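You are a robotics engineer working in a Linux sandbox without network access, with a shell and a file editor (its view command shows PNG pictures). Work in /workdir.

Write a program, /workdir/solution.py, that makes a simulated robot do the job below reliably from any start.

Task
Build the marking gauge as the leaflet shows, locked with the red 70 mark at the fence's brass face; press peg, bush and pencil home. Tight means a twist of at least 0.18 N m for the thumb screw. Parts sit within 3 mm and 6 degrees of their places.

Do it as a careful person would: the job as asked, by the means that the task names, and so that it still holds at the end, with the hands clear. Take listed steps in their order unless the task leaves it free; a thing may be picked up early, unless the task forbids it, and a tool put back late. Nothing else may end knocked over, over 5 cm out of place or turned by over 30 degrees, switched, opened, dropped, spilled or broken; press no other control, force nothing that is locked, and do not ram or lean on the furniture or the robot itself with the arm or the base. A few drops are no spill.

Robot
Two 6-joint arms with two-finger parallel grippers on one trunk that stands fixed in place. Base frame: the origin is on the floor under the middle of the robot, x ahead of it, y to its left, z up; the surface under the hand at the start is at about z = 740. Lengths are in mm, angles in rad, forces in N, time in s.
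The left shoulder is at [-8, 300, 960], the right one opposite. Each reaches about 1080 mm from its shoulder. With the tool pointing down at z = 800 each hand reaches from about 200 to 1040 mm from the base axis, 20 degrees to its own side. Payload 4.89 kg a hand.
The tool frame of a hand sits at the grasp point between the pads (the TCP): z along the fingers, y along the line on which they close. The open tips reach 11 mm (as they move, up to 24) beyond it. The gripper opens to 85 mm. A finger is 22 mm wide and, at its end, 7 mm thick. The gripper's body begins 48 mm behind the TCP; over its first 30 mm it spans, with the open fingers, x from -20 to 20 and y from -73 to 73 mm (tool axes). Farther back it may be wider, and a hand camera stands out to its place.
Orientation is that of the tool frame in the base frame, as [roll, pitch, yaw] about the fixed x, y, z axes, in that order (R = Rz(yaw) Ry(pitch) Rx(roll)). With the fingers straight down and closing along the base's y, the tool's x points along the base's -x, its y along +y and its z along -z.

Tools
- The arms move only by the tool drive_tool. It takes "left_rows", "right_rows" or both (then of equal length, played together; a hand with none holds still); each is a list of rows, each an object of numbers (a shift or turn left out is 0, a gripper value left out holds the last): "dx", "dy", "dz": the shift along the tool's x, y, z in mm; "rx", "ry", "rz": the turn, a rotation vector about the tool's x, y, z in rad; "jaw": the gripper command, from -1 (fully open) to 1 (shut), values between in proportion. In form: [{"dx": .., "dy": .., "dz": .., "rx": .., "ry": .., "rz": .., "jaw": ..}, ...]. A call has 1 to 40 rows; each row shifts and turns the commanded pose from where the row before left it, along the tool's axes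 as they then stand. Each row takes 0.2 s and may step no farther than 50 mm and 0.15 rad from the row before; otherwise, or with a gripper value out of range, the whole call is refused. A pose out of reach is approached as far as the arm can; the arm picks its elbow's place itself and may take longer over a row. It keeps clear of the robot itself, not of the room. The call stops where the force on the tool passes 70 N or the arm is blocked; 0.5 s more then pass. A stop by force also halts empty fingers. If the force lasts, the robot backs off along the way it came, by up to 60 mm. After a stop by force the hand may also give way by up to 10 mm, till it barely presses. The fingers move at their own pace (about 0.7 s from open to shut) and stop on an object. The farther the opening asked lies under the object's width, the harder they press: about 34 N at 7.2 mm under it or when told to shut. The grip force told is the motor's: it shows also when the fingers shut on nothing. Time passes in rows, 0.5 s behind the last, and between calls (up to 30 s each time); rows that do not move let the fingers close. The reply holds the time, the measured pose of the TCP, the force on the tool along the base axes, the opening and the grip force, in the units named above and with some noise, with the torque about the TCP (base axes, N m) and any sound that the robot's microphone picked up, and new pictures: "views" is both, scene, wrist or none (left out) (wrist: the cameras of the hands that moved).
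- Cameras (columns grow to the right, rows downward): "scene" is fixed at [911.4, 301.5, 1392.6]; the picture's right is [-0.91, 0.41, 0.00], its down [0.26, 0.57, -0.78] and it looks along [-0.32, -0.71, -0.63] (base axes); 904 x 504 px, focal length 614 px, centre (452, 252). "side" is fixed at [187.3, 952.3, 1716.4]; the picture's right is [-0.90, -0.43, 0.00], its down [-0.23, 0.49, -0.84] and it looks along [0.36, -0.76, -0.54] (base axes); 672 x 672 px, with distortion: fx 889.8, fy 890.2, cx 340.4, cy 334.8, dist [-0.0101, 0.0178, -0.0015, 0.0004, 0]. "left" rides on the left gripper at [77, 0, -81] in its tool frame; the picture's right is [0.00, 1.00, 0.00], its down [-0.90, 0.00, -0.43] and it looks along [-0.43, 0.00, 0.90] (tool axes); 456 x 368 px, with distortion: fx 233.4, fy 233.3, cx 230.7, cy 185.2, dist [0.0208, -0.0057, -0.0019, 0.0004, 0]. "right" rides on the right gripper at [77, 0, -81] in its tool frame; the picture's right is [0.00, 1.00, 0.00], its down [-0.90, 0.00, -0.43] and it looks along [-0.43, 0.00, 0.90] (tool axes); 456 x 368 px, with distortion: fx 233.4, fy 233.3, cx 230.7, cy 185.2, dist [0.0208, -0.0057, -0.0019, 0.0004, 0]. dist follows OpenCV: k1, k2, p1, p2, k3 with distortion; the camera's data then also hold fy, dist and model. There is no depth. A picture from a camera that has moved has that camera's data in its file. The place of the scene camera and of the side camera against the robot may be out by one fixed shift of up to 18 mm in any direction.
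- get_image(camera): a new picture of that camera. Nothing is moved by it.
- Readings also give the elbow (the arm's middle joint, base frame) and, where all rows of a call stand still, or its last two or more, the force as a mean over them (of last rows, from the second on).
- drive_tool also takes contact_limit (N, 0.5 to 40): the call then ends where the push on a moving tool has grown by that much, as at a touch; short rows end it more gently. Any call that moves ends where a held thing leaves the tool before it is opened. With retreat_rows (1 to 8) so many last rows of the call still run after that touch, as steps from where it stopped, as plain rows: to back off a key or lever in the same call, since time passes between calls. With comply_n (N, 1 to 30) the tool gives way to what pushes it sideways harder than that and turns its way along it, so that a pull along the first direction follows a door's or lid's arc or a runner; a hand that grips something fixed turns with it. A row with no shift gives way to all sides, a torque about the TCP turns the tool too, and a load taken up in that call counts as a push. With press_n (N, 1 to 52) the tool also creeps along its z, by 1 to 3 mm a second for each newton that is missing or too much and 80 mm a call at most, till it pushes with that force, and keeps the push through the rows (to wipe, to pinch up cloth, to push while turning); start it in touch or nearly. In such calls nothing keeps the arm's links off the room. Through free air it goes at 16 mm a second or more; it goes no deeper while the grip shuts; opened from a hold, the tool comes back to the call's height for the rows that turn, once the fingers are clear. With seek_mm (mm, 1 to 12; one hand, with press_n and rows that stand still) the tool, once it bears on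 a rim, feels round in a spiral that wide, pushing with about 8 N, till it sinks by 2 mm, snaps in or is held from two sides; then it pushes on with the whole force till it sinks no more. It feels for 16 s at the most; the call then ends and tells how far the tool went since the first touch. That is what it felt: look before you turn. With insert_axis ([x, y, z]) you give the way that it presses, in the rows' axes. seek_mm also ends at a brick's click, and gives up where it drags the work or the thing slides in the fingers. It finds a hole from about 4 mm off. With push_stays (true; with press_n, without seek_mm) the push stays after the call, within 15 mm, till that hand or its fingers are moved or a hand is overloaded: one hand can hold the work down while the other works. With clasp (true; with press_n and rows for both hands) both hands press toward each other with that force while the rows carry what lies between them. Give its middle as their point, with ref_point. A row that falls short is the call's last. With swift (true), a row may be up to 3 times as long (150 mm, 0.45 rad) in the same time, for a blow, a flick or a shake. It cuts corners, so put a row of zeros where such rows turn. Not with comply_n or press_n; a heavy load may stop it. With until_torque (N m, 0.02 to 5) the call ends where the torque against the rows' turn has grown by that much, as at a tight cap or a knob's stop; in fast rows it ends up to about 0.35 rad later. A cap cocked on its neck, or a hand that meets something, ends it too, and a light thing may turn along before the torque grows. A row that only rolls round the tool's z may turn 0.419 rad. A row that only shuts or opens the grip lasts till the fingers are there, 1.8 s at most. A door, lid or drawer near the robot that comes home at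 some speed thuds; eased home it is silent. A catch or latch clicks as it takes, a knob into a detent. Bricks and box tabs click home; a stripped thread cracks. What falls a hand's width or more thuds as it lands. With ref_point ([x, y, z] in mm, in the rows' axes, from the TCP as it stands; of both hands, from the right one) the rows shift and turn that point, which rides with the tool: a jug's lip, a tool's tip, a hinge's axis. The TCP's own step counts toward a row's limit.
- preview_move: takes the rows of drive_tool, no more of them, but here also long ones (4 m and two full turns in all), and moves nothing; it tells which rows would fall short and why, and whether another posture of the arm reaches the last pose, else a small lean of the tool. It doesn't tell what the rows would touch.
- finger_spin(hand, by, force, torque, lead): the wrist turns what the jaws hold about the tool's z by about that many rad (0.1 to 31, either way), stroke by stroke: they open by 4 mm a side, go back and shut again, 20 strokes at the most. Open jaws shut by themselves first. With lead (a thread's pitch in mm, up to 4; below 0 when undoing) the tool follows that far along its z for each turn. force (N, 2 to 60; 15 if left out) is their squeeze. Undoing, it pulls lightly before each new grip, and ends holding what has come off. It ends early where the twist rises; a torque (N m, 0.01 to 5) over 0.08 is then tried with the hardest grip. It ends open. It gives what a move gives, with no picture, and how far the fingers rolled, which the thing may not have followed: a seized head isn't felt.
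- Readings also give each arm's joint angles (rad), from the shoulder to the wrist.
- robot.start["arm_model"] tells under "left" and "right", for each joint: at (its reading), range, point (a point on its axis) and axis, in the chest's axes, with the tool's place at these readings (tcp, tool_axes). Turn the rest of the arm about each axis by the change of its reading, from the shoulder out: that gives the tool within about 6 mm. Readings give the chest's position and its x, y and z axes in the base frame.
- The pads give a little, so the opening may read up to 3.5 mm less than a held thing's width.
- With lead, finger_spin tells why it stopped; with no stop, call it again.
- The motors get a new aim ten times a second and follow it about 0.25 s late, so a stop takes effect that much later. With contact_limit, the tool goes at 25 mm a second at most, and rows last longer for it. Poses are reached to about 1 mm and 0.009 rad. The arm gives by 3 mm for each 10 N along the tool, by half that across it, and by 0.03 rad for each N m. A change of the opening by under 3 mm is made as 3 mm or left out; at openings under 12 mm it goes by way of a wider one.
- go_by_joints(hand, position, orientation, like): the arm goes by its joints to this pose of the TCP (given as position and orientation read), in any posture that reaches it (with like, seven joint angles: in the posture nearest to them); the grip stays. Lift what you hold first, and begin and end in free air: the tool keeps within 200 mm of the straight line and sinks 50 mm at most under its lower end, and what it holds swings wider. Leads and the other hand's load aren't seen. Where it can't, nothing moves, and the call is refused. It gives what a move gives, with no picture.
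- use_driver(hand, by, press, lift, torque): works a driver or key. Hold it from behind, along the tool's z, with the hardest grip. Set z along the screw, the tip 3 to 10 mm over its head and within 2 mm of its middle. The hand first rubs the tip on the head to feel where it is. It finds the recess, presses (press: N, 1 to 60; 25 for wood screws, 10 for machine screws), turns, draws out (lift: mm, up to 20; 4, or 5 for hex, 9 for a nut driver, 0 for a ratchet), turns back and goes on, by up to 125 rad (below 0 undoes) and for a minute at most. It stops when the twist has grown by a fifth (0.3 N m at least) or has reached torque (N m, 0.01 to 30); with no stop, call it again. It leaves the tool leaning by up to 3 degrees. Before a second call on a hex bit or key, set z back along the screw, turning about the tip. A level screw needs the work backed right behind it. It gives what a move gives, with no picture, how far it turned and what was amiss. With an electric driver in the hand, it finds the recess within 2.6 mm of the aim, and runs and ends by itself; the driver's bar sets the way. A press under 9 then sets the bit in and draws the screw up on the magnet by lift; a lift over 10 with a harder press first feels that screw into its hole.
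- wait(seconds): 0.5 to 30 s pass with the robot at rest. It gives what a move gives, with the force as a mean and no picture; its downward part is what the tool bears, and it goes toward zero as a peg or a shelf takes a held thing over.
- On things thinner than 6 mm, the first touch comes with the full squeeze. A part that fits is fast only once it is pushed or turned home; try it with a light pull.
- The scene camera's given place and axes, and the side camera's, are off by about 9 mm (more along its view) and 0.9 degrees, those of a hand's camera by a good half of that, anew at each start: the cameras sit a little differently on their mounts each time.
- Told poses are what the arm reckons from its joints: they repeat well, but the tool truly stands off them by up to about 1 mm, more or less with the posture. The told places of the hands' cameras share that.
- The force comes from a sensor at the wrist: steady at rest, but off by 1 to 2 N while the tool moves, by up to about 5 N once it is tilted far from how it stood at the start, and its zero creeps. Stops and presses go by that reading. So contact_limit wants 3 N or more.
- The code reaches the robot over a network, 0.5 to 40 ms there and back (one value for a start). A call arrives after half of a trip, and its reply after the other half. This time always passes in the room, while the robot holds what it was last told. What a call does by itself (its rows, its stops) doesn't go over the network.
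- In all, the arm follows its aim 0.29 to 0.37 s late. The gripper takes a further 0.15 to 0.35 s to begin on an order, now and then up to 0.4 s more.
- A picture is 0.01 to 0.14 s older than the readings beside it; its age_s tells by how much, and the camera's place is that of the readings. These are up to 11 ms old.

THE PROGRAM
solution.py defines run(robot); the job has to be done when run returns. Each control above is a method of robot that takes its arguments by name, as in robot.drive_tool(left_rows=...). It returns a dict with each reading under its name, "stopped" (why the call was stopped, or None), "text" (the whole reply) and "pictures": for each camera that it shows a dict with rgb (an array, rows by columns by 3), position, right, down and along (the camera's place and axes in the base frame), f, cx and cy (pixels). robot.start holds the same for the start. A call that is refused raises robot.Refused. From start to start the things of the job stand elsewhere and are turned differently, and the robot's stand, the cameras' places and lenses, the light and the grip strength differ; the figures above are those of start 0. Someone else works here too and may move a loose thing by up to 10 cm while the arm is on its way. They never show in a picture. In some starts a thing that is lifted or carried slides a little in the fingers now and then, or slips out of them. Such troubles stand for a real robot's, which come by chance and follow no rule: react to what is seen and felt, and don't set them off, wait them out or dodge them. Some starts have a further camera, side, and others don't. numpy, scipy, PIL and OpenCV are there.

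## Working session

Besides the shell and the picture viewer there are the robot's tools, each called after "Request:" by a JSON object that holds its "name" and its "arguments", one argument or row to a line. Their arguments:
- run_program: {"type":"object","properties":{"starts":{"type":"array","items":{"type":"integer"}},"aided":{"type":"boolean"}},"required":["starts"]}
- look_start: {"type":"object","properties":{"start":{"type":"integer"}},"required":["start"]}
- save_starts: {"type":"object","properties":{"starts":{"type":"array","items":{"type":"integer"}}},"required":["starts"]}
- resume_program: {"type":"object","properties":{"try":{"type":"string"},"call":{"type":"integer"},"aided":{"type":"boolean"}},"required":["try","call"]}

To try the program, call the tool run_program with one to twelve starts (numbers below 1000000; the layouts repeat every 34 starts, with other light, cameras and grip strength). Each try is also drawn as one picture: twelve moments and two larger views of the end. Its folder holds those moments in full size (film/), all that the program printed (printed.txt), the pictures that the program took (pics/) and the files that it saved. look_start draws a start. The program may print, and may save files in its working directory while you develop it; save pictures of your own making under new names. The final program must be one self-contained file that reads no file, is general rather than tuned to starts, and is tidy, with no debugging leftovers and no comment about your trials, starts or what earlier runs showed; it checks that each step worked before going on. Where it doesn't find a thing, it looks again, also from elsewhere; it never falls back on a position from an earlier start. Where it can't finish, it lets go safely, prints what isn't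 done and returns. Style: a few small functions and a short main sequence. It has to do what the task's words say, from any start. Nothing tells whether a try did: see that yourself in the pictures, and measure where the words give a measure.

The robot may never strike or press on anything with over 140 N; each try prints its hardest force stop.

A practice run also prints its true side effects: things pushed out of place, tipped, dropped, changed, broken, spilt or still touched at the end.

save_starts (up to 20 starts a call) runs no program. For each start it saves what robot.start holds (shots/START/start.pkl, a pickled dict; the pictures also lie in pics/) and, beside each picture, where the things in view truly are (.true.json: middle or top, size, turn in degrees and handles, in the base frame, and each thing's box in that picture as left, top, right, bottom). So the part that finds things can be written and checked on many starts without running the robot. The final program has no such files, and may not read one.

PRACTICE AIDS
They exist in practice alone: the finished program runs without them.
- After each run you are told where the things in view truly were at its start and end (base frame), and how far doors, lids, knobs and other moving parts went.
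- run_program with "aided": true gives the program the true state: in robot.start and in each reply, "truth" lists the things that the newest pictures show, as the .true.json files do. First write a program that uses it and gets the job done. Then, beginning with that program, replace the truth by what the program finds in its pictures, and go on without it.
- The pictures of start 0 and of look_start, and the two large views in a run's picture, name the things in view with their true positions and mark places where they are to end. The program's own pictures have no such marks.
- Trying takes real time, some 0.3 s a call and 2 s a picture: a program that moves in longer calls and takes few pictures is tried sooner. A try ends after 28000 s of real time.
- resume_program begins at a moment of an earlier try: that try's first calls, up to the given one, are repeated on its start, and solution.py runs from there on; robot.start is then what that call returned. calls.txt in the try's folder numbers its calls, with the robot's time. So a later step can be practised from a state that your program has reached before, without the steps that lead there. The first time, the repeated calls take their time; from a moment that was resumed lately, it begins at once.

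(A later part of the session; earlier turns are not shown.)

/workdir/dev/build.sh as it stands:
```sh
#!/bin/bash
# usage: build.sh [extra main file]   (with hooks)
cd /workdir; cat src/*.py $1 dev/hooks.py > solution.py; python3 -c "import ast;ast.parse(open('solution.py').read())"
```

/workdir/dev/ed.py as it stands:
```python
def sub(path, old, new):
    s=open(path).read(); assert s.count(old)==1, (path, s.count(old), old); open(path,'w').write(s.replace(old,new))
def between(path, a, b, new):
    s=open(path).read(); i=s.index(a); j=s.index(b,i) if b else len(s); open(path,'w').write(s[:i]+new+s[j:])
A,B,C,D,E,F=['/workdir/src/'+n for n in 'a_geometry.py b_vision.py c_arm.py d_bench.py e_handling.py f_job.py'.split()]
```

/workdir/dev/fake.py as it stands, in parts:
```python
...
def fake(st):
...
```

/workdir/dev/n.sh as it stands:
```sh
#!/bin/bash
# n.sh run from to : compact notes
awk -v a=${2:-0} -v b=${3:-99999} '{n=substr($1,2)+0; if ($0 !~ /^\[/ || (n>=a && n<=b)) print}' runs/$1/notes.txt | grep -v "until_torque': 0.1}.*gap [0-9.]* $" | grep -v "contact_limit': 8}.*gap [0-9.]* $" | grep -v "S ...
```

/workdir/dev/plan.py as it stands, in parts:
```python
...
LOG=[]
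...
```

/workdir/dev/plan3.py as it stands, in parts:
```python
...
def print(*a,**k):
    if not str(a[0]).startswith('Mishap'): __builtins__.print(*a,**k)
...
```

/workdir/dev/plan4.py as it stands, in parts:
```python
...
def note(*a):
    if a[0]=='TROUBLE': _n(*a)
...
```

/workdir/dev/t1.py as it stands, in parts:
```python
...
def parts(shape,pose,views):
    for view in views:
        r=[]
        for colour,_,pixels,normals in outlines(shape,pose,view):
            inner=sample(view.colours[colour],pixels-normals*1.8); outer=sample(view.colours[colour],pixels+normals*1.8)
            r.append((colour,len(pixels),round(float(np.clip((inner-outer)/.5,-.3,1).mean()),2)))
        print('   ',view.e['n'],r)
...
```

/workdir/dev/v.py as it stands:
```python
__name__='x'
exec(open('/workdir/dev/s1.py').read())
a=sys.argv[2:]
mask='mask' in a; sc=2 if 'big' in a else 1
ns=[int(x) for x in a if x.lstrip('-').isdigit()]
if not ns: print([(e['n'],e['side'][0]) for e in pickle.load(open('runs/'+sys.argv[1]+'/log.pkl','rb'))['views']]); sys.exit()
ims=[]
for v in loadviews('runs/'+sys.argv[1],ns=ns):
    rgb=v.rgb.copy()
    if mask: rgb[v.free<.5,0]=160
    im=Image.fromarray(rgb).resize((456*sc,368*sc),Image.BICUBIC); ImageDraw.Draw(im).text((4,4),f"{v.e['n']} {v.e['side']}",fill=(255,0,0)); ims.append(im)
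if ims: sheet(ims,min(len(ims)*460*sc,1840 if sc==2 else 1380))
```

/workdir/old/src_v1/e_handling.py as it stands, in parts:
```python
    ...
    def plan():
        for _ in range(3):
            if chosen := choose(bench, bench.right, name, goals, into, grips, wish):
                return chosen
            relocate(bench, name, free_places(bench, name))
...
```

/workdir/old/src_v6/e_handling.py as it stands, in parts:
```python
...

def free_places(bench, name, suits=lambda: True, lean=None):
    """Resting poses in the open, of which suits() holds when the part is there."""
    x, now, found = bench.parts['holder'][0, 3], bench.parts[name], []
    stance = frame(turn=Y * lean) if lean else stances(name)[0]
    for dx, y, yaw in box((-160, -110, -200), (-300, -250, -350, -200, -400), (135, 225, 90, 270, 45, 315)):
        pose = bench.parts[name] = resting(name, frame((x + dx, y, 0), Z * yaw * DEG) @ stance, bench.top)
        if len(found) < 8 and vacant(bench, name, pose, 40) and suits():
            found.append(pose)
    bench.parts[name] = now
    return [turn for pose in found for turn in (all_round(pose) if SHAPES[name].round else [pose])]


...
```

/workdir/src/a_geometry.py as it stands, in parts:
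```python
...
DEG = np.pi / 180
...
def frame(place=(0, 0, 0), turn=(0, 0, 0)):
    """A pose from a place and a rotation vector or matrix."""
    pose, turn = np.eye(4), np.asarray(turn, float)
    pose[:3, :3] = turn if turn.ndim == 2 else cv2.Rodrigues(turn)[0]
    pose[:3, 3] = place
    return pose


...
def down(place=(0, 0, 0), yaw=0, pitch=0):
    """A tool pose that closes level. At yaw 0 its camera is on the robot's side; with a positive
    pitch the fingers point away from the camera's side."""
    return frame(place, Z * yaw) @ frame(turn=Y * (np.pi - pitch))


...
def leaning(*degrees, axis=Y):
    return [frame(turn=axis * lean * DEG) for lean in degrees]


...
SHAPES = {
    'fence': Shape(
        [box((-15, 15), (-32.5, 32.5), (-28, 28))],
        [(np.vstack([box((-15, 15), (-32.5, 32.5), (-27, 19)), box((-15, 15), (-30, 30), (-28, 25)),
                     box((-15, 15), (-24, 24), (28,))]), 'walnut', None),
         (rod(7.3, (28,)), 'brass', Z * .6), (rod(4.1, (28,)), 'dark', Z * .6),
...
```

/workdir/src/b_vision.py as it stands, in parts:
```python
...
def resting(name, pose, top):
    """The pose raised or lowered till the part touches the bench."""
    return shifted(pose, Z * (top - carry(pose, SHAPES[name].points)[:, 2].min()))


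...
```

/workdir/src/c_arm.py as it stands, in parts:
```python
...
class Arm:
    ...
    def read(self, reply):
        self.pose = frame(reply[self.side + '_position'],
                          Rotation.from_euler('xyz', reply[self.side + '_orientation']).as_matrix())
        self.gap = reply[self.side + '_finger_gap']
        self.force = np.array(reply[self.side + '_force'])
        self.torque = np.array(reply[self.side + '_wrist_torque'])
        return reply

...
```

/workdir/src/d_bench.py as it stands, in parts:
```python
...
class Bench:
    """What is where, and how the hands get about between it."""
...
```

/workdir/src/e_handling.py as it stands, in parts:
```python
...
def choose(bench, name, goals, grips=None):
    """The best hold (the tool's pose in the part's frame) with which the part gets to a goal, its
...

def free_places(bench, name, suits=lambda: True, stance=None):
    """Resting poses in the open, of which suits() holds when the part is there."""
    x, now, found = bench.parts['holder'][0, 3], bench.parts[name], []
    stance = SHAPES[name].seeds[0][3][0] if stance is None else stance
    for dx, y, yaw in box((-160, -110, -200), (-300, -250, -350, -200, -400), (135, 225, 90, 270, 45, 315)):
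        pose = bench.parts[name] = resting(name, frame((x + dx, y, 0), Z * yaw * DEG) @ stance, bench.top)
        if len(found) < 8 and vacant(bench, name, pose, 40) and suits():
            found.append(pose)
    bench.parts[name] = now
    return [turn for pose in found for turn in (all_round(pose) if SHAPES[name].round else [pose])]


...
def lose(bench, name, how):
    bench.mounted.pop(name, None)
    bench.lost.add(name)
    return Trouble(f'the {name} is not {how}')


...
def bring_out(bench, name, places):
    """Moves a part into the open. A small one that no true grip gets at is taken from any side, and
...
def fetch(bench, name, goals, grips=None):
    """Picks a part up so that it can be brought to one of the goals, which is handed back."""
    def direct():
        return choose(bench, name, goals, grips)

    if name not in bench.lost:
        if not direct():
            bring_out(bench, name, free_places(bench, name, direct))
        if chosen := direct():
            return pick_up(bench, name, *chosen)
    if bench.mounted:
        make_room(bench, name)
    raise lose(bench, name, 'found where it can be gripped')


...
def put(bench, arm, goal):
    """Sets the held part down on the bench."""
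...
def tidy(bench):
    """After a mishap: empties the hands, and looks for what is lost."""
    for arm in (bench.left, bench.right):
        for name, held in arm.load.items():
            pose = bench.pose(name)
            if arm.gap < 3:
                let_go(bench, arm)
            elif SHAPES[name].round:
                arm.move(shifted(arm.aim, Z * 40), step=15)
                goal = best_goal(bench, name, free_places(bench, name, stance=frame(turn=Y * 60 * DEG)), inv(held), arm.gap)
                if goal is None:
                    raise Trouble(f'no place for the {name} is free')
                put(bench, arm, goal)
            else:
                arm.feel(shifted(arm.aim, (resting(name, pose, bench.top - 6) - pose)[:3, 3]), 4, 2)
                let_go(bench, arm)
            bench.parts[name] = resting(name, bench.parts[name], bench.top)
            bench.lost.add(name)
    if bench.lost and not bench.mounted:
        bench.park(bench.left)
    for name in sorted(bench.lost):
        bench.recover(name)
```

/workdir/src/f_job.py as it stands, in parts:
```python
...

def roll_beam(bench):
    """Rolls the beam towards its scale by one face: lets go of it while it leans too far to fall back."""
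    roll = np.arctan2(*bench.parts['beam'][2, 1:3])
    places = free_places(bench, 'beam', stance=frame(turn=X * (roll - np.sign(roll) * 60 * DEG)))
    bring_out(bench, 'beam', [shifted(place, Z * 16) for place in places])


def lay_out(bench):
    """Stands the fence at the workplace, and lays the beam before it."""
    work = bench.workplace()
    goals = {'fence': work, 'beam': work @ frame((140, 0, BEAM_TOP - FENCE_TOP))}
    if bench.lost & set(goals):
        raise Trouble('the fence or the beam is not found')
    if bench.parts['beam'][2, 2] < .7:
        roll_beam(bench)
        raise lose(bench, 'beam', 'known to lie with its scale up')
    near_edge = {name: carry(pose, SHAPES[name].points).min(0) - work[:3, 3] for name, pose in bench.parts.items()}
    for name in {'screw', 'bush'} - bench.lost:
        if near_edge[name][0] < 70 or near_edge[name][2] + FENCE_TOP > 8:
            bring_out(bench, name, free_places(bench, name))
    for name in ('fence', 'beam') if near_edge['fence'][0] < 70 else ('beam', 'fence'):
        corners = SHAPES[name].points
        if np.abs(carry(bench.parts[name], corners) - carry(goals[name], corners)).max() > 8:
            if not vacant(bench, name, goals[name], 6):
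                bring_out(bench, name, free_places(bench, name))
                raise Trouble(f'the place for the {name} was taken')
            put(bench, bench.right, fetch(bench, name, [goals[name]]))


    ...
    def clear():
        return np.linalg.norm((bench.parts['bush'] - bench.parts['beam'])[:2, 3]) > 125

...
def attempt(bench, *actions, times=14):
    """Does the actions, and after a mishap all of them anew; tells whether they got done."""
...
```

```bash
cd /workdir; export OMP_NUM_THREADS=1; cat dev/plan.py; python3 - <<'EOF'
exec(open('dev/ed.py').read())
between(F,"def roll_beam(bench):","def lay_out(bench):","")
sub(F,"""    if bench.parts['beam'][2, 2] < .7:
        roll_beam(bench)
        raise lose(bench, 'beam', 'known to lie with its scale up')
""","")
sub(E,"""    if name not in bench.lost:
        if not direct():
            bring_out(bench, name, free_places(bench, name, direct))
""","""    if name not in bench.lost:
        if not direct():
            rolled = name == 'beam' and bench.parts[name][2, 2] < .7   # stood on end, it shows its flanks
            bring_out(bench, name, free_places(bench, name, direct, 90 if rolled else None))
""")
sub(E,"""def free_places(bench, name, suits=lambda: True, stance=None):
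    \"\"\"Resting poses in the open, of which suits() holds when the part is there.\"\"\"
    x, now, found = bench.parts['holder'][0, 3], bench.parts[name], []
    stance = SHAPES[name].seeds[0][3][0] if stance is None else stance
""","""def free_places(bench, name, suits=lambda: True, lean=None):
    \"\"\"Poses on the bench in the open, of which suits() holds when the part is there.\"\"\"
    x, now, found = bench.parts['holder'][0, 3], bench.parts[name], []
    stance = (leaning(lean) if lean else SHAPES[name].seeds[0][3])[0]
""")
sub(E,"free_places(bench, name, stance=frame(turn=Y * 60 * DEG))","free_places(bench, name, lean=60)")
EOF
```

```text
exec(open('/workdir/dev/fake.py').read())
LOG=[]
def note(*a):
    if a[0] in('take',): LOG.append(f"{a[1]}({np.degrees(np.arccos(min(1,-a[-1][2]/10))):.0f},{a[5]})")
    if a[0]=='TROUBLE': LOG.append('TROUBLE '+str(a[1]))
def truth(*a): pass
def save_state(*a): pass
def drive(self,rows,**o):
    self.pose=self.aim; self.rows=getattr(self,'rows',0)+len(rows)+2.5
    if 'jaw' in rows[0]:
        g=(1-rows[0]['jaw'])*42.5; self.gap=max(g,getattr(self,'want',0)) if g<1 else g
    if 'press_n' in o: self.snapped=True
Arm.drive=drive; Arm.look=lambda s:None
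_c=close_on
def close_on(arm,tool,width,rough=False):
    arm.want=width; r=_c(arm,tool,width); arm.want=0; return r
def spot(*a): return True
def mark_error(*a): return 0
def fit(shape,pose,*a,**k): return pose
def tighten(arm): return .3
_f=Arm.feel
def feel(self,target,force=5,step=3):
    _f(self,target,force,step); return force==4
Arm.feel=feel
def sim(st):
    b=fake(st); b.robot.Refused=Trouble; LOG.clear(); t0=time.time()
    b.left.aim=b.left.pose; b.right.pose=b.right.aim=down((b.parts['holder'][0,3]-100,-380,1000))
    for name,step in STEPS[1:]:
        if not attempt(b,step,times=1): break
    print(st,' '.join(LOG),f'rows {b.right.rows*.2:.0f}s cpu {time.time()-t0:.0f}s',flush=True)
if __name__=='__main__':
    for st in (map(int,sys.argv[1:]) if sys.argv[1:] else range(34)): sim(st)
```

```bash
cd /workdir; export OMP_NUM_THREADS=1; cat > dev/plan5.py <<'EOF'
__name__='x'
exec(open('/workdir/dev/plan.py').read())
Bench.recover=lambda s,n:s.lost.discard(n)
for st in map(int,sys.argv[1:]):
  for roll in (90,-90,180):
    b=fake(st); b.robot.Refused=Trouble; LOG.clear(); t0=time.time()
    b.right.pose=b.right.aim=down((b.parts['holder'][0,3]-100,-380,1000))
    b.parts['beam']=resting('beam',b.parts['beam']@frame(turn=X*roll*DEG),740.)
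    ok=attempt(b,tidy,pass_beam,times=2)
    print(st,roll,ok,' '.join(LOG),f'cpu {time.time()-t0:.0f}s',flush=True)
EOF
timeout 550 python3 dev/plan5.py 0 3 5 8 11 14
```

```text
0 90 True beam(45,19) beam(45,22) fence(23,30) fence(0,65) beam(52,22) cpu 10s
0 -90 True beam(45,19) beam(38,22) fence(23,30) fence(0,65) beam(52,22) cpu 11s
0 180 True beam(45,22) beam(45,22) fence(23,30) fence(0,65) beam(52,22) cpu 10s
3 90 True bush(8,21) beam(45,19) beam(45,22) fence(0,65) fence(0,65) beam(52,22) cpu 5s
3 -90 True bush(8,21) beam(45,19) beam(38,22) fence(0,65) fence(0,65) beam(52,22) cpu 5s
3 180 True bush(8,21) beam(45,22) beam(45,22) fence(0,65) fence(0,65) beam(52,22) cpu 5s
5 90 True beam(45,19) beam(45,22) fence(0,65) fence(0,65) beam(52,22) cpu 7s
5 -90 True beam(45,19) beam(30,22) fence(0,65) fence(0,65) beam(52,22) cpu 7s
5 180 True beam(45,22) beam(45,22) fence(0,65) fence(0,65) beam(52,22) cpu 7s
Mishap: the beam is not found where it can be gripped.
Mishap: the beam is not found where it can be gripped.
8 90 None TROUBLE the beam is not found where it can be gripped TROUBLE the beam is not found where it can be gripped cpu 8s
Mishap: the beam is not found where it can be gripped.
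Mishap: the beam is not found where it can be gripped.
8 -90 None TROUBLE the beam is not found where it can be gripped TROUBLE the beam is not found where it can be gripped cpu 8s
Mishap: the beam is not found where it can be gripped.
Mishap: the beam is not found where it can be gripped.
8 180 None TROUBLE the beam is not found where it can be gripped TROUBLE the beam is not found where it can be gripped cpu 8s
11 90 True beam(45,19) beam(45,22) fence(0,65) fence(0,65) beam(52,22) cpu 3s
11 -90 True beam(45,19) beam(45,22) fence(0,65) fence(0,65) beam(52,22) cpu 3s
11 180 True beam(45,22) beam(45,22) fence(0,65) fence(0,65) beam(52,22) cpu 3s
14 90 True beam(45,19) beam(45,22) fence(8,65) fence(0,65) beam(52,22) cpu 7s
14 -90 True beam(45,19) beam(30,22) fence(8,65) fence(0,65) beam(52,22) cpu 7s
14 180 True beam(45,22) beam(45,22) fence(8,65) fence(0,65) beam(52,22) cpu 7s
```

```bash
cd /workdir; cat > dev/xtumble.py <<'EOF'


# ---- tips the fence and the beam over (practice only)
def _tumble(bench):
    if getattr(bench,'kind',None) is None:
        bench.kind=int(abs(bench.parts['fence'][0,3])+abs(bench.parts['beam'][1,3]))%6; bench.todo=['fence','beam']
        note('TUMBLE',bench.kind)
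    k=bench.kind
    if 'fence' in bench.todo:
        bring_out(bench,'fence',free_places(bench,'fence',lean=90 if k%2 else -90))
        bench.todo.remove('fence'); bench.lost.add('fence'); tidy(bench)
    goals=[resting('beam',p@frame(turn=X*(90,-90,180)[k%3]*DEG),bench.top) for p in free_places(bench,'beam')]
    if not choose(bench,'beam',goals):
        bring_out(bench,'beam',free_places(bench,'beam',lambda: choose(bench,'beam',goals),90))
    put(bench,bench.right,fetch(bench,'beam',goals))
    bench.lost.add('beam')
STEPS=[STEPS[0],('tumble',_tumble),STEPS[1]]
EOF
dev/build.sh dev/xtumble.py
```

```text
(no output)
```

Request:
{"name": "run_program", "arguments": {
  "starts": [140,149,152,155,147],
  "aided": true
}}

```text
start 140: the program ran to its end; ended at 714 s after 441 calls; force stops 0; side effects: none; picture: runs/044_start140/film.png
truly, at the start (base frame, mm): gauge fence middle [697.0, -151.0, 768.0], turned 100.0 degrees; gauge beam middle [630.0, -421.0, 749.0], turned -30.0 degrees; thumb screw middle [747.0, -243.0, 753.0], turned -28.0 degrees; stop peg middle [785.0, -503.0, 775.0], turned -90.0 degrees; pencil bush middle [844.0, -250.0, 750.0], turned -80.0 degrees; pencil stub middle [784.0, -461.0, 786.0], turned -90.0 degrees; yellow nail tin middle [650.0, 80.0, 769.0], turned -130.0 degrees; handle knob middle [580.0, 40.0, 751.0], turned -90.0 degrees; orange nail tin middle [650.0, 2.0, 769.0], turned -113.0 degrees; white nail tin middle [728.0, 80.0, 769.0], turned -96.0 degrees; black nail tin middle [728.0, 2.0, 769.0], turned -79.0 degrees; tote floor middle [660.0, 270.0, 747.0], turned -90.0 degrees; red nail tin middle [806.0, 80.0, 769.0], turned -62.0 degrees; blue nail tin middle [806.0, 2.0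, 769.0], turned -45.0 degrees; long divider middle [785.0, 240.0, 764.0], turned -90.0 degrees; tote side middle [825.0, 240.0, 764.0], turned -90.0 degrees
truly, at the end (base frame, mm): gauge fence middle [624.0, -300.0, 755.0], turned -45.0 degrees; gauge beam middle [626.0, -199.0, 840.0], turned -50.0 degrees; thumb screw middle [747.0, -243.0, 753.0], turned -28.0 degrees; stop peg middle [785.0, -503.0, 775.0], turned -90.0 degrees; pencil bush middle [844.0, -250.0, 750.0], turned -80.0 degrees; pencil stub middle [784.0, -461.0, 786.0], turned -90.0 degrees; handle knob middle [580.0, 40.0, 751.0], turned -90.0 degrees; orange nail tin middle [650.0, 2.0, 769.0], turned -113.0 degrees; yellow nail tin middle [650.0, 80.0, 769.0], turned -130.0 degrees; black nail tin middle [728.0, 2.0, 769.0], turned -79.0 degrees
Mishap: the beam is not where it was.
Mishap: the beam is not where it was.
Mishap: the beam is not where it was.
Mishap: the beam is not where it was.
Mishap: the beam is not found where it can be gripped.
Mishap: the beam is not found where it can be gripped.
Mishap: the beam is not found where it can be gripped.
Mishap: the beam is not found where it can be gripped.
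Mishap: the beam is not found where it can be gripped.
Mishap: the beam is not found where it can be gripped.
Mishap: the beam is not found where it can be gripped.
Mishap: the beam is not found where it can be gripped.
Mishap: the beam is not found where it can be gripped.
Mishap: the beam is not found where it can be gripped.
Not done: tumble; beam through the fence

start 149: the program ran to its end; ended at 355 s after 201 calls; force stops 0; side effects: none; picture: runs/044_start149/film.png
truly, at the start (base frame, mm): gauge fence middle [683.0, -345.0, 768.0], turned -41.0 degrees; gauge beam middle [694.0, -186.0, 749.0], turned -100.0 degrees; thumb screw middle [799.0, -417.0, 753.0], turned -60.0 degrees; stop peg middle [735.0, -503.0, 775.0], turned -90.0 degrees; pencil bush middle [816.0, -270.0, 750.0], turned -63.0 degrees; pencil stub middle [734.0, -460.0, 786.0], turned -90.0 degrees; orange nail tin middle [600.0, 2.0, 769.0], turned -113.0 degrees; yellow nail tin middle [600.0, 80.0, 769.0], turned -130.0 degrees; handle knob middle [530.0, 40.0, 751.0], turned -90.0 degrees; black nail tin middle [678.0, 2.0, 769.0], turned -79.0 degrees; white nail tin middle [678.0, 80.0, 769.0], turned -96.0 degrees; blue nail tin middle [756.0, 2.0, 769.0], turned -45.0 degrees; red nail tin middle [756.0, 80.0, 769.0], turned -62.0 degrees; tote floor middle [610.0, 270.0, 747.0], turned -90.0 degrees; long divider middle [735.0, 240.0, 764.0], turned -90.0 degrees; tote side middle [775.0, 240.0, 764.0], turned -90.0 degrees
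truly, at the end (base frame, mm): gauge fence middle [404.0, -230.0, 768.0], turned 90.0 degrees; gauge beam middle [404.0, -228.0, 767.0], turned 90.0 degrees; thumb screw middle [799.0, -417.0, 753.0], turned -60.0 degrees; stop peg middle [735.0, -503.0, 775.0], turned -90.0 degrees; pencil bush middle [818.0, -269.0, 750.0], turned -12.0 degrees; pencil stub middle [734.0, -460.0, 786.0], turned -90.0 degrees; handle knob middle [530.0, 40.0, 751.0], turned -90.0 degrees; orange nail tin middle [600.0, 2.0, 769.0], turned -113.0 degrees; yellow nail tin middle [600.0, 80.0, 769.0], turned -130.0 degrees; black nail tin middle [678.0, 2.0, 769.0], turned -79.0 degrees; blue nail tin middle [756.0, 2.0, 769.0], turned -45.0 degrees; tote floor middle [610.0, 270.0, 747.0], turned -90.0 degrees

start 152: the program ran to its end; ended at 768 s after 495 calls; force stops 0; side effects: none; picture: runs/044_start152/film.png
truly, at the start (base frame, mm): gauge fence middle [609.0, -265.0, 768.0], turned 108.0 degrees; gauge beam middle [697.0, -110.0, 749.0], turned 111.0 degrees; thumb screw middle [639.0, -413.0, 753.0], turned -87.0 degrees; stop peg middle [785.0, -453.0, 775.0], turned -90.0 degrees; pencil bush middle [709.0, -438.0, 750.0], turned -57.0 degrees; pencil stub middle [784.0, -410.0, 786.0], turned -90.0 degrees; orange nail tin middle [650.0, 52.0, 769.0], turned -113.0 degrees; handle knob middle [580.0, 90.0, 751.0], turned -90.0 degrees; yellow nail tin middle [650.0, 130.0, 769.0], turned -130.0 degrees; black nail tin middle [728.0, 52.0, 769.0], turned -79.0 degrees
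truly, at the end (base frame, mm): gauge fence middle [613.0, -304.0, 755.0], turned 127.0 degrees; gauge beam middle [604.0, -137.0, 749.0], turned -43.0 degrees; thumb screw middle [639.0, -413.0, 753.0], turned -87.0 degrees; stop peg middle [785.0, -453.0, 775.0], turned -90.0 degrees; pencil bush middle [709.0, -438.0, 750.0], turned -57.0 degrees; pencil stub middle [784.0, -410.0, 786.0], turned -90.0 degrees; handle knob middle [580.0, 90.0, 751.0], turned -90.0 degrees; orange nail tin middle [650.0, 52.0, 769.0], turned -113.0 degrees; yellow nail tin middle [650.0, 130.0, 769.0], turned -130.0 degrees; black nail tin middle [728.0, 52.0, 769.0], turned -79.0 degrees
Mishap: the beam has slipped out of the fingers.
Mishap: the beam is not where it was.
Mishap: the beam is not found where it can be gripped.
Mishap: the beam is not where it was.
Mishap: the beam is not where it was.
Mishap: the beam is not where it was.
Mishap: the beam is not where it was.
Mishap: no free way for the right arm.
Mishap: no free way for the right arm.
Mishap: no free way for the right arm.
Mishap: no free way for the right arm.
Mishap: the beam is not where it was.
Mishap: the beam is not found where it can be gripped.
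Mishap: the beam is not found where it can be gripped.
Not done: tumble; beam through the fence

start 155: the program ran to its end; ended at 326 s after 214 calls; force stops 0; side effects: none; picture: runs/044_start155/film.png
truly, at the start (base frame, mm): gauge fence middle [626.0, -225.0, 768.0], turned 78.0 degrees; gauge beam middle [683.0, -85.0, 749.0], turned 162.0 degrees; thumb screw middle [606.0, -444.0, 753.0], turned -27.0 degrees; stop peg middle [735.0, -503.0, 775.0], turned -90.0 degrees; pencil bush middle [643.0, -319.0, 750.0], turned 30.0 degrees; pencil stub middle [734.0, -460.0, 786.0], turned -90.0 degrees; orange nail tin middle [600.0, 2.0, 769.0], turned -113.0 degrees; handle knob middle [530.0, 40.0, 751.0], turned -90.0 degrees; yellow nail tin middle [600.0, 80.0, 769.0], turned -130.0 degrees; black nail tin middle [678.0, 2.0, 769.0], turned -79.0 degrees; white nail tin middle [678.0, 80.0, 769.0], turned -96.0 degrees; blue nail tin middle [756.0, 2.0, 769.0], turned -45.0 degrees; red nail tin middle [756.0, 80.0, 769.0], turned -62.0 degrees
truly, at the end (base frame, mm): gauge fence middle [576.0, -250.0, 755.0], turned -45.0 degrees; gauge beam middle [683.0, -85.0, 749.0], turned 162.0 degrees; thumb screw middle [606.0, -444.0, 753.0], turned -27.0 degrees; stop peg middle [735.0, -503.0, 775.0], turned -90.0 degrees; pencil bush middle [643.0, -319.0, 750.0], turned 30.0 degrees; pencil stub middle [734.0, -460.0, 786.0], turned -90.0 degrees; orange nail tin middle [600.0, 2.0, 769.0], turned -113.0 degrees; black nail tin middle [678.0, 2.0, 769.0], turned -79.0 degrees; blue nail tin middle [756.0, 2.0, 769.0], turned -45.0 degrees; yellow nail tin middle [600.0, 80.0, 769.0], turned -130.0 degrees; white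 nail tin middle [678.0, 80.0, 769.0], turned -96.0 degrees; handle knob middle [530.0, 40.0, 751.0], turned -90.0 degrees; marking gauge leaflet middle [900.0, -275.0, 873.0], turned -90.0 degrees; red nail tin middle [756.0, 80.0, 769.0], turned -62.0 degrees
Mishap: the beam is not found where it can be gripped.
Mishap: the beam is not found where it can be gripped.
Mishap: the beam is not found where it can be gripped.
Mishap: the beam is not found where it can be gripped.
Mishap: the beam is not found where it can be gripped.
Mishap: the beam is not found where it can be gripped.
Mishap: the beam is not found where it can be gripped.
Mishap: the beam is not found where it can be gripped.
Mishap: the beam is not found where it can be gripped.
Mishap: the beam is not found where it can be gripped.
Mishap: the beam is not found where it can be gripped.
Mishap: the beam is not found where it can be gripped.
Mishap: the beam is not found where it can be gripped.
Mishap: the beam is not found where it can be gripped.
Not done: tumble; beam through the fence

start 147: the program ran to its end; ended at 269 s after 166 calls; force stops 0; side effects: none; picture: runs/044_start147/film.png
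truly, at the start (base frame, mm): gauge fence middle [613.0, -558.0, 768.0], turned 137.0 degrees; gauge beam middle [566.0, -407.0, 749.0], turned 140.0 degrees; thumb screw middle [635.0, -283.0, 753.0], turned 66.0 degrees; stop peg middle [735.0, -603.0, 775.0], turned -90.0 degrees; pencil bush middle [775.0, -433.0, 750.0], turned -115.0 degrees; pencil stub middle [734.0, -560.0, 786.0], turned -90.0 degrees; orange nail tin middle [600.0, -98.0, 769.0], turned -113.0 degrees; yellow nail tin middle [600.0, -20.0, 769.0], turned -130.0 degrees; handle knob middle [530.0, -60.0, 751.0], turned -90.0 degrees; black nail tin middle [678.0, -98.0, 769.0], turned -79.0 degrees; white nail tin middle [678.0, -20.0, 769.0], turned -96.0 degrees; blue nail tin middle [756.0, -98.0, 769.0], turned -45.0 degrees; red nail tin middle [756.0, -20.0, 769.0], turned -62.0 degrees; tote floor middle [610.0, 170.0, 747.0], turned -90.0 degrees; long divider middle [735.0, 140.0, 764.0], turned -90.0 degrees; tote side middle [775.0, 140.0, 764.0], turned -90.0 degrees
truly, at the end (base frame, mm): gauge fence middle [406.0, -229.0, 768.0], turned 88.0 degrees; gauge beam middle [406.0, -226.0, 767.0], turned 88.0 degrees; thumb screw middle [635.0, -283.0, 753.0], turned 66.0 degrees; stop peg middle [735.0, -603.0, 775.0], turned -90.0 degrees; pencil bush middle [775.0, -433.0, 750.0], turned -115.0 degrees; pencil stub middle [734.0, -560.0, 786.0], turned -90.0 degrees; handle knob middle [530.0, -60.0, 751.0], turned -90.0 degrees; orange nail tin middle [600.0, -98.0, 769.0], turned -113.0 degrees; yellow nail tin middle [600.0, -20.0, 769.0], turned -130.0 degrees; black nail tin middle [678.0, -98.0, 769.0], turned -79.0 degrees; white nail tin middle [678.0, -20.0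, 769.0], turned -96.0 degrees; tote floor middle [610.0, 170.0, 747.0], turned -90.0 degrees; blue nail tin middle [756.0, -98.0, 769.0], turned -45.0 degrees; red nail tin middle [756.0, -20.0, 769.0], turned -62.0 degrees; tote side middle [775.0, 140.0, 764.0], turned -90.0 degrees
```

```bash
cd /workdir; for s in 140 149 147; do echo == $s; W=150 dev/n.sh 044_start$s 58 175| grep -v "get_image" | head -42; done
```

```text
== 140
[60] spot right fence [ 696.4 -150.8 768.5] yaw 99.9 tilt 0 0.67 moved [-0.1 0.7 -0. ]
[60] TRUE fence [697, -151, 768] 100 0
[69] gripped right 66 of 65 [ 0.5 1.6 -0.1]
[72] right {cl: 4} [613.4, -289.4, 761.1] F [-1.1, 0.8, -1.4] gap 66 stopped in row 12 (right hand): TOUCH
[83] found fence [ 623.5 -300.5 755.6] yaw -74.8 tilt 90 [0.77]
[83] TRUE fence [624, -300, 755] -45 90
[83] take beam hold [-7. 0. 15.5] width 22 along [ 6.1 -3.5 -7.1]
[86] spot right beam [ 629.7 -421.5 750. ] yaw -29.8 tilt 0 0.95 moved [ 1.2 -0.3 -0. ]
[86] TRUE beam [630, -421, 749] -30 0
[90] gripped right 22 of 22 [-1.6 2. -1.2]
[93] right {cl: 4} [614.1, -210.4, 846.5] F [0.2, 4.4, -0.5] gap 22 stopped in row 12 (right hand): TOUCH
[95] take beam hold [-14.1 -14.1 0. ] width 19 along [ 5. -5. -7.1]
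[98] spot right beam [ 623.6 -200. 840.6] yaw -135 tilt 90 0 moved [0. 0. 0.]
[98] TRUE beam [626, -199, 840] -50 90
[98] TROUBLE the beam is not where it was
[104] found beam [655.9 83.3 750.1] yaw -96.5 tilt 0 [0.34]
[104] TRUE beam [626, -199, 840] -50 90
[122] found beam [635.7 161.7 750.1] yaw 178.5 tilt 180 [0.62]
[122] TRUE beam [626, -199, 840] -50 90
[140] found beam [819.2 225.4 750.1] yaw -123.6 tilt 0 [0.55]
[140] TRUE beam [626, -199, 840] -50 90
[140] take beam hold [-10. 0. 17.2] width 22 along [ 2.8 4.2 -8.7]
[143] spot right beam [818.8 225.2 750.1] yaw 57 tilt 0 0.23 moved [-0.4 -0.3 -0. ]
[143] TRUE beam [626, -199, 840] -50 90
[143] TROUBLE the beam is not where it was
[147] found beam [829.1 184.1 751.6] yaw 89.3 tilt 90 [0.55]
[147] TRUE beam [626, -199, 840] -50 90
[165] found beam [829.1 184.1 751.6] yaw 89.3 tilt 90 [0.55]
[165] TRUE beam [626, -199, 840] -50 90
== 149
[60] spot right fence [ 683.8 -345.4 768.6] yaw -41.5 tilt 0 0.9 moved [-0.3 0.3 -0. ]
[60] TRUE fence [683, -345, 768] -41 0
[67] gripped right 66 of 65 [-0.8 -0.7 -1.1]
[70] right {cl: 4} [565.1, -259.8, 761.8] F [0.4, -0.4, 0.4] gap 66 stopped in row 12 (right hand): TOUCH
[81] found fence [ 575.1 -249.5 755.6] yaw 42.1 tilt 90 [0.83]
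[81] TRUE fence [575, -249, 755] 45 90
[81] take beam hold [-7. 0. 15.5] width 22 along [-1.3 -7. -7.1]
[84] spot right beam [ 694.8 -185.7 750.1] yaw -100.1 tilt 0 0.92 moved [ 0.4 -0.1 -0. ]
[84] TRUE beam [694, -186, 749] -100 0
[92] gripped right 22.1 of 22 [-0.1 0.3 1.2]
[95] right {cl: 4} [564, -360.9, 847.9] F [1.2, -0.7, 0.1] gap 22.1 stopped in row 12 (right hand): TOUCH
[97] take beam hold [ -7. 0. -15.5] width 22 along [-5. -5. -7.1]
[100] spot right beam [ 575.2 -349.3 840.6] yaw -96.6 tilt 90 0.77 moved [-0.2 0.7 -0. ]
[100] TRUE beam [574, -349, 840] -39 90
[111] gripped right 22.1 of 22 [0.3 0.5 0.1]
[114] right {cl: 4} [569.9, -394.9, 765.7] F [-1, -0.9, -0.2] gap 22.1 stopped in row 12 (right hand): TOUCH
[116] STEP beam through the fence
[125] found beam [ 575. -400.6 750.1] yaw -45.3 tilt 0 [0.95]
[125] TRUE beam [575, -400, 749] -46 180
[125] take beam hold [-0. 0. 17.9] width 22 along [ -0. -0. -10.]
[128] spot right beam [ 575. -400.9 750.1] yaw -45.5 tilt 0 0.91 moved [-0. -0.3 -0. ]
[128] TRUE beam [575, -400, 749] -46 180
[135] gripped right 22.1 of 22 [0.5 0. 0.8]
[138] right {cl: 4} [406.8, -88.8, 768.1] F [-0.6, -0.2, 1.5] gap 22.1 stopped in row 12 (right hand): TOUCH
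[140] take fence hold [-6. 0. 14.6] width 65 along [ 4.3 4.3 -7.9]
[143] spot right fence [ 575.2 -249.5 755.6] yaw 45.8 tilt 90 0.7 moved [ 0.1 0. -0. ]
[143] TRUE fence [575, -249, 755] 45 90
[154] gripped right 66 of 65 [ 0.7 -1.1 -0.2]
[158] right {cl: 4} [404.9, -236.3, 783.6] F [1.5, -0.4, 1.3] gap 66 stopped in row 11 (right hand): TOUCH
[160] take fence hold [0. 0. 9.5] width 65 along [ 0. 0. -10.]
[163] spot right fence [ 405.2 -230.5 768.6] yaw 90 tilt 0 0.82 moved [-0.3 -0.5 -0. ]
[163] TRUE fence [404, -230, 768] 90 0
[173] gripped right 66 of 65 [-0.4 0. -0.1]
[173] take beam hold [94.5 0. 14.5] width 22 along [-0. -7.9 -6.1]
== 147
[66] found fence [ 613.5 -557.6 768.2] yaw -42.8 tilt 0 [0.89]
[66] TRUE fence [613, -558, 768] 137 0
[66] take beam hold [-7. 0. 15.5] width 22 along [-5.4 4.5 -7.1]
[69] spot right beam [ 565.2 -406.6 749.7] yaw 140 tilt 0 0.95 moved [-0.1 -0. -0. ]
[69] TRUE beam [566, -407, 749] 140 0
[73] gripped right 22 of 22 [ 0.8 -0.2 -4.7]
[76] right {cl: 4} [564.8, -339.3, 846.6] F [-3.5, -1, 4.3] gap 22 stopped in row 11 (right hand): TOUCH
[78] take beam hold [ -7. 0. -15.5] width 22 along [-5. 5. -7.1]
[81] spot right beam [ 573.1 -347.5 840.2] yaw 47 tilt 90 0.63 moved [-1.7 2.5 -0. ]
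[81] TRUE beam [576, -350, 840] -45 90
[88] gripped right 22 of 22 [ 0.6 0.8 -5.3]
[91] right {cl: 4} [569.1, -394.9, 764.7] F [-3.1, -1.5, 4] gap 22 stopped in row 12 (right hand): TOUCH
[93] STEP beam through the fence
[102] found beam [ 574.4 -400. 749.7] yaw -44.8 tilt 0 [0.96]
[102] TRUE beam [575, -401, 749] -45 180
[102] take beam hold [-0. -0. 17.9] width 22 along [ 0. 0. -10.]
[105] spot right beam [ 574.9 -400.5 749.7] yaw -44.8 tilt 0 0.89 moved [ 0.5 -0.5 -0. ]
[105] TRUE beam [575, -401, 749] -45 180
[114] gripped right 22 of 22 [ 0.1 -0.7 -0.4]
[117] right {cl: 4} [406.4, -89.1, 767.1] F [0.2, -0.2, 0.5] gap 22 stopped in row 11 (right hand): TOUCH
[119] take fence hold [-0. 0. 14.5] width 65 along [ -0. -0. -10.]
[122] spot right fence [ 614. -558.3 768.2] yaw 139.4 tilt 0 0.78 moved [ 0.5 -0.7 -0. ]
[122] TRUE fence [613, -558, 768] 137 0
[130] gripped right 66.8 of 65 [-0.5 0.1 0.1]
[133] right {cl: 4} [405.6, -229.7, 783.1] F [-0.1, 0.2, -0.3] gap 66.8 stopped in row 11 (right hand): TOUCH
[135] take fence hold [0. 0. 9.5] width 65 along [ 0. 0. -10.]
[138] spot right fence [ 405.7 -228.6 768.2] yaw 87.9 tilt 0 0.78 moved [ 0.9 1.4 -0. ]
[138] TRUE fence [406, -229, 768] 88 0
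[141] gripped right 66 of 65 [ 0.1 -0.6 0.2]
[141] take beam hold [94.5 0. 14.5] width 22 along [-0. -7.9 -6.1]
[144] spot left beam [406.3 -88.3 749.7] yaw 89.7 tilt 0 0.93 moved [ 1.5 1.7 -0. ]
[144] TRUE beam [406, -89, 749] 90 180
[148] gripped left 22 of 22 [ 1.3 -2.7 -0.7]
[150] slot [ 405.9 -228.5 767.7] seen [ 405.9 -227.8 767.7] end [ 407. -205.1 767.4] seen [ 406.2 -205.5 767.4]
[150] TRUE fence [406, -229, 768] 88 0
[150] TRUE beam [410, -106, 767] 88 180
[153] left {cl: 9} [413.5, -27.1, 783.5] F [1.6, -3.3, -1.6] gap 22 
[154] left {cl: 20} [410.2, -132.1, 782.5] F [1.4, -3.5, -1.8] gap 22 
[156] inserted [ 1.7 -3.6 -1.5] [-0.5 -0.3 0. ]
[156] TRUE fence [406, -229, 768] 88 0
[156] TRUE beam [406, -226, 768] 88 180
[166] real 270.47
```

```bash
cd /workdir; python3 dev/v.py 044_start149 84 100 128 big; cp /tmp/a.png /tmp/b.png; python3 dev/v.py 044_start140 98 104 big
```

```text
(no output)
```

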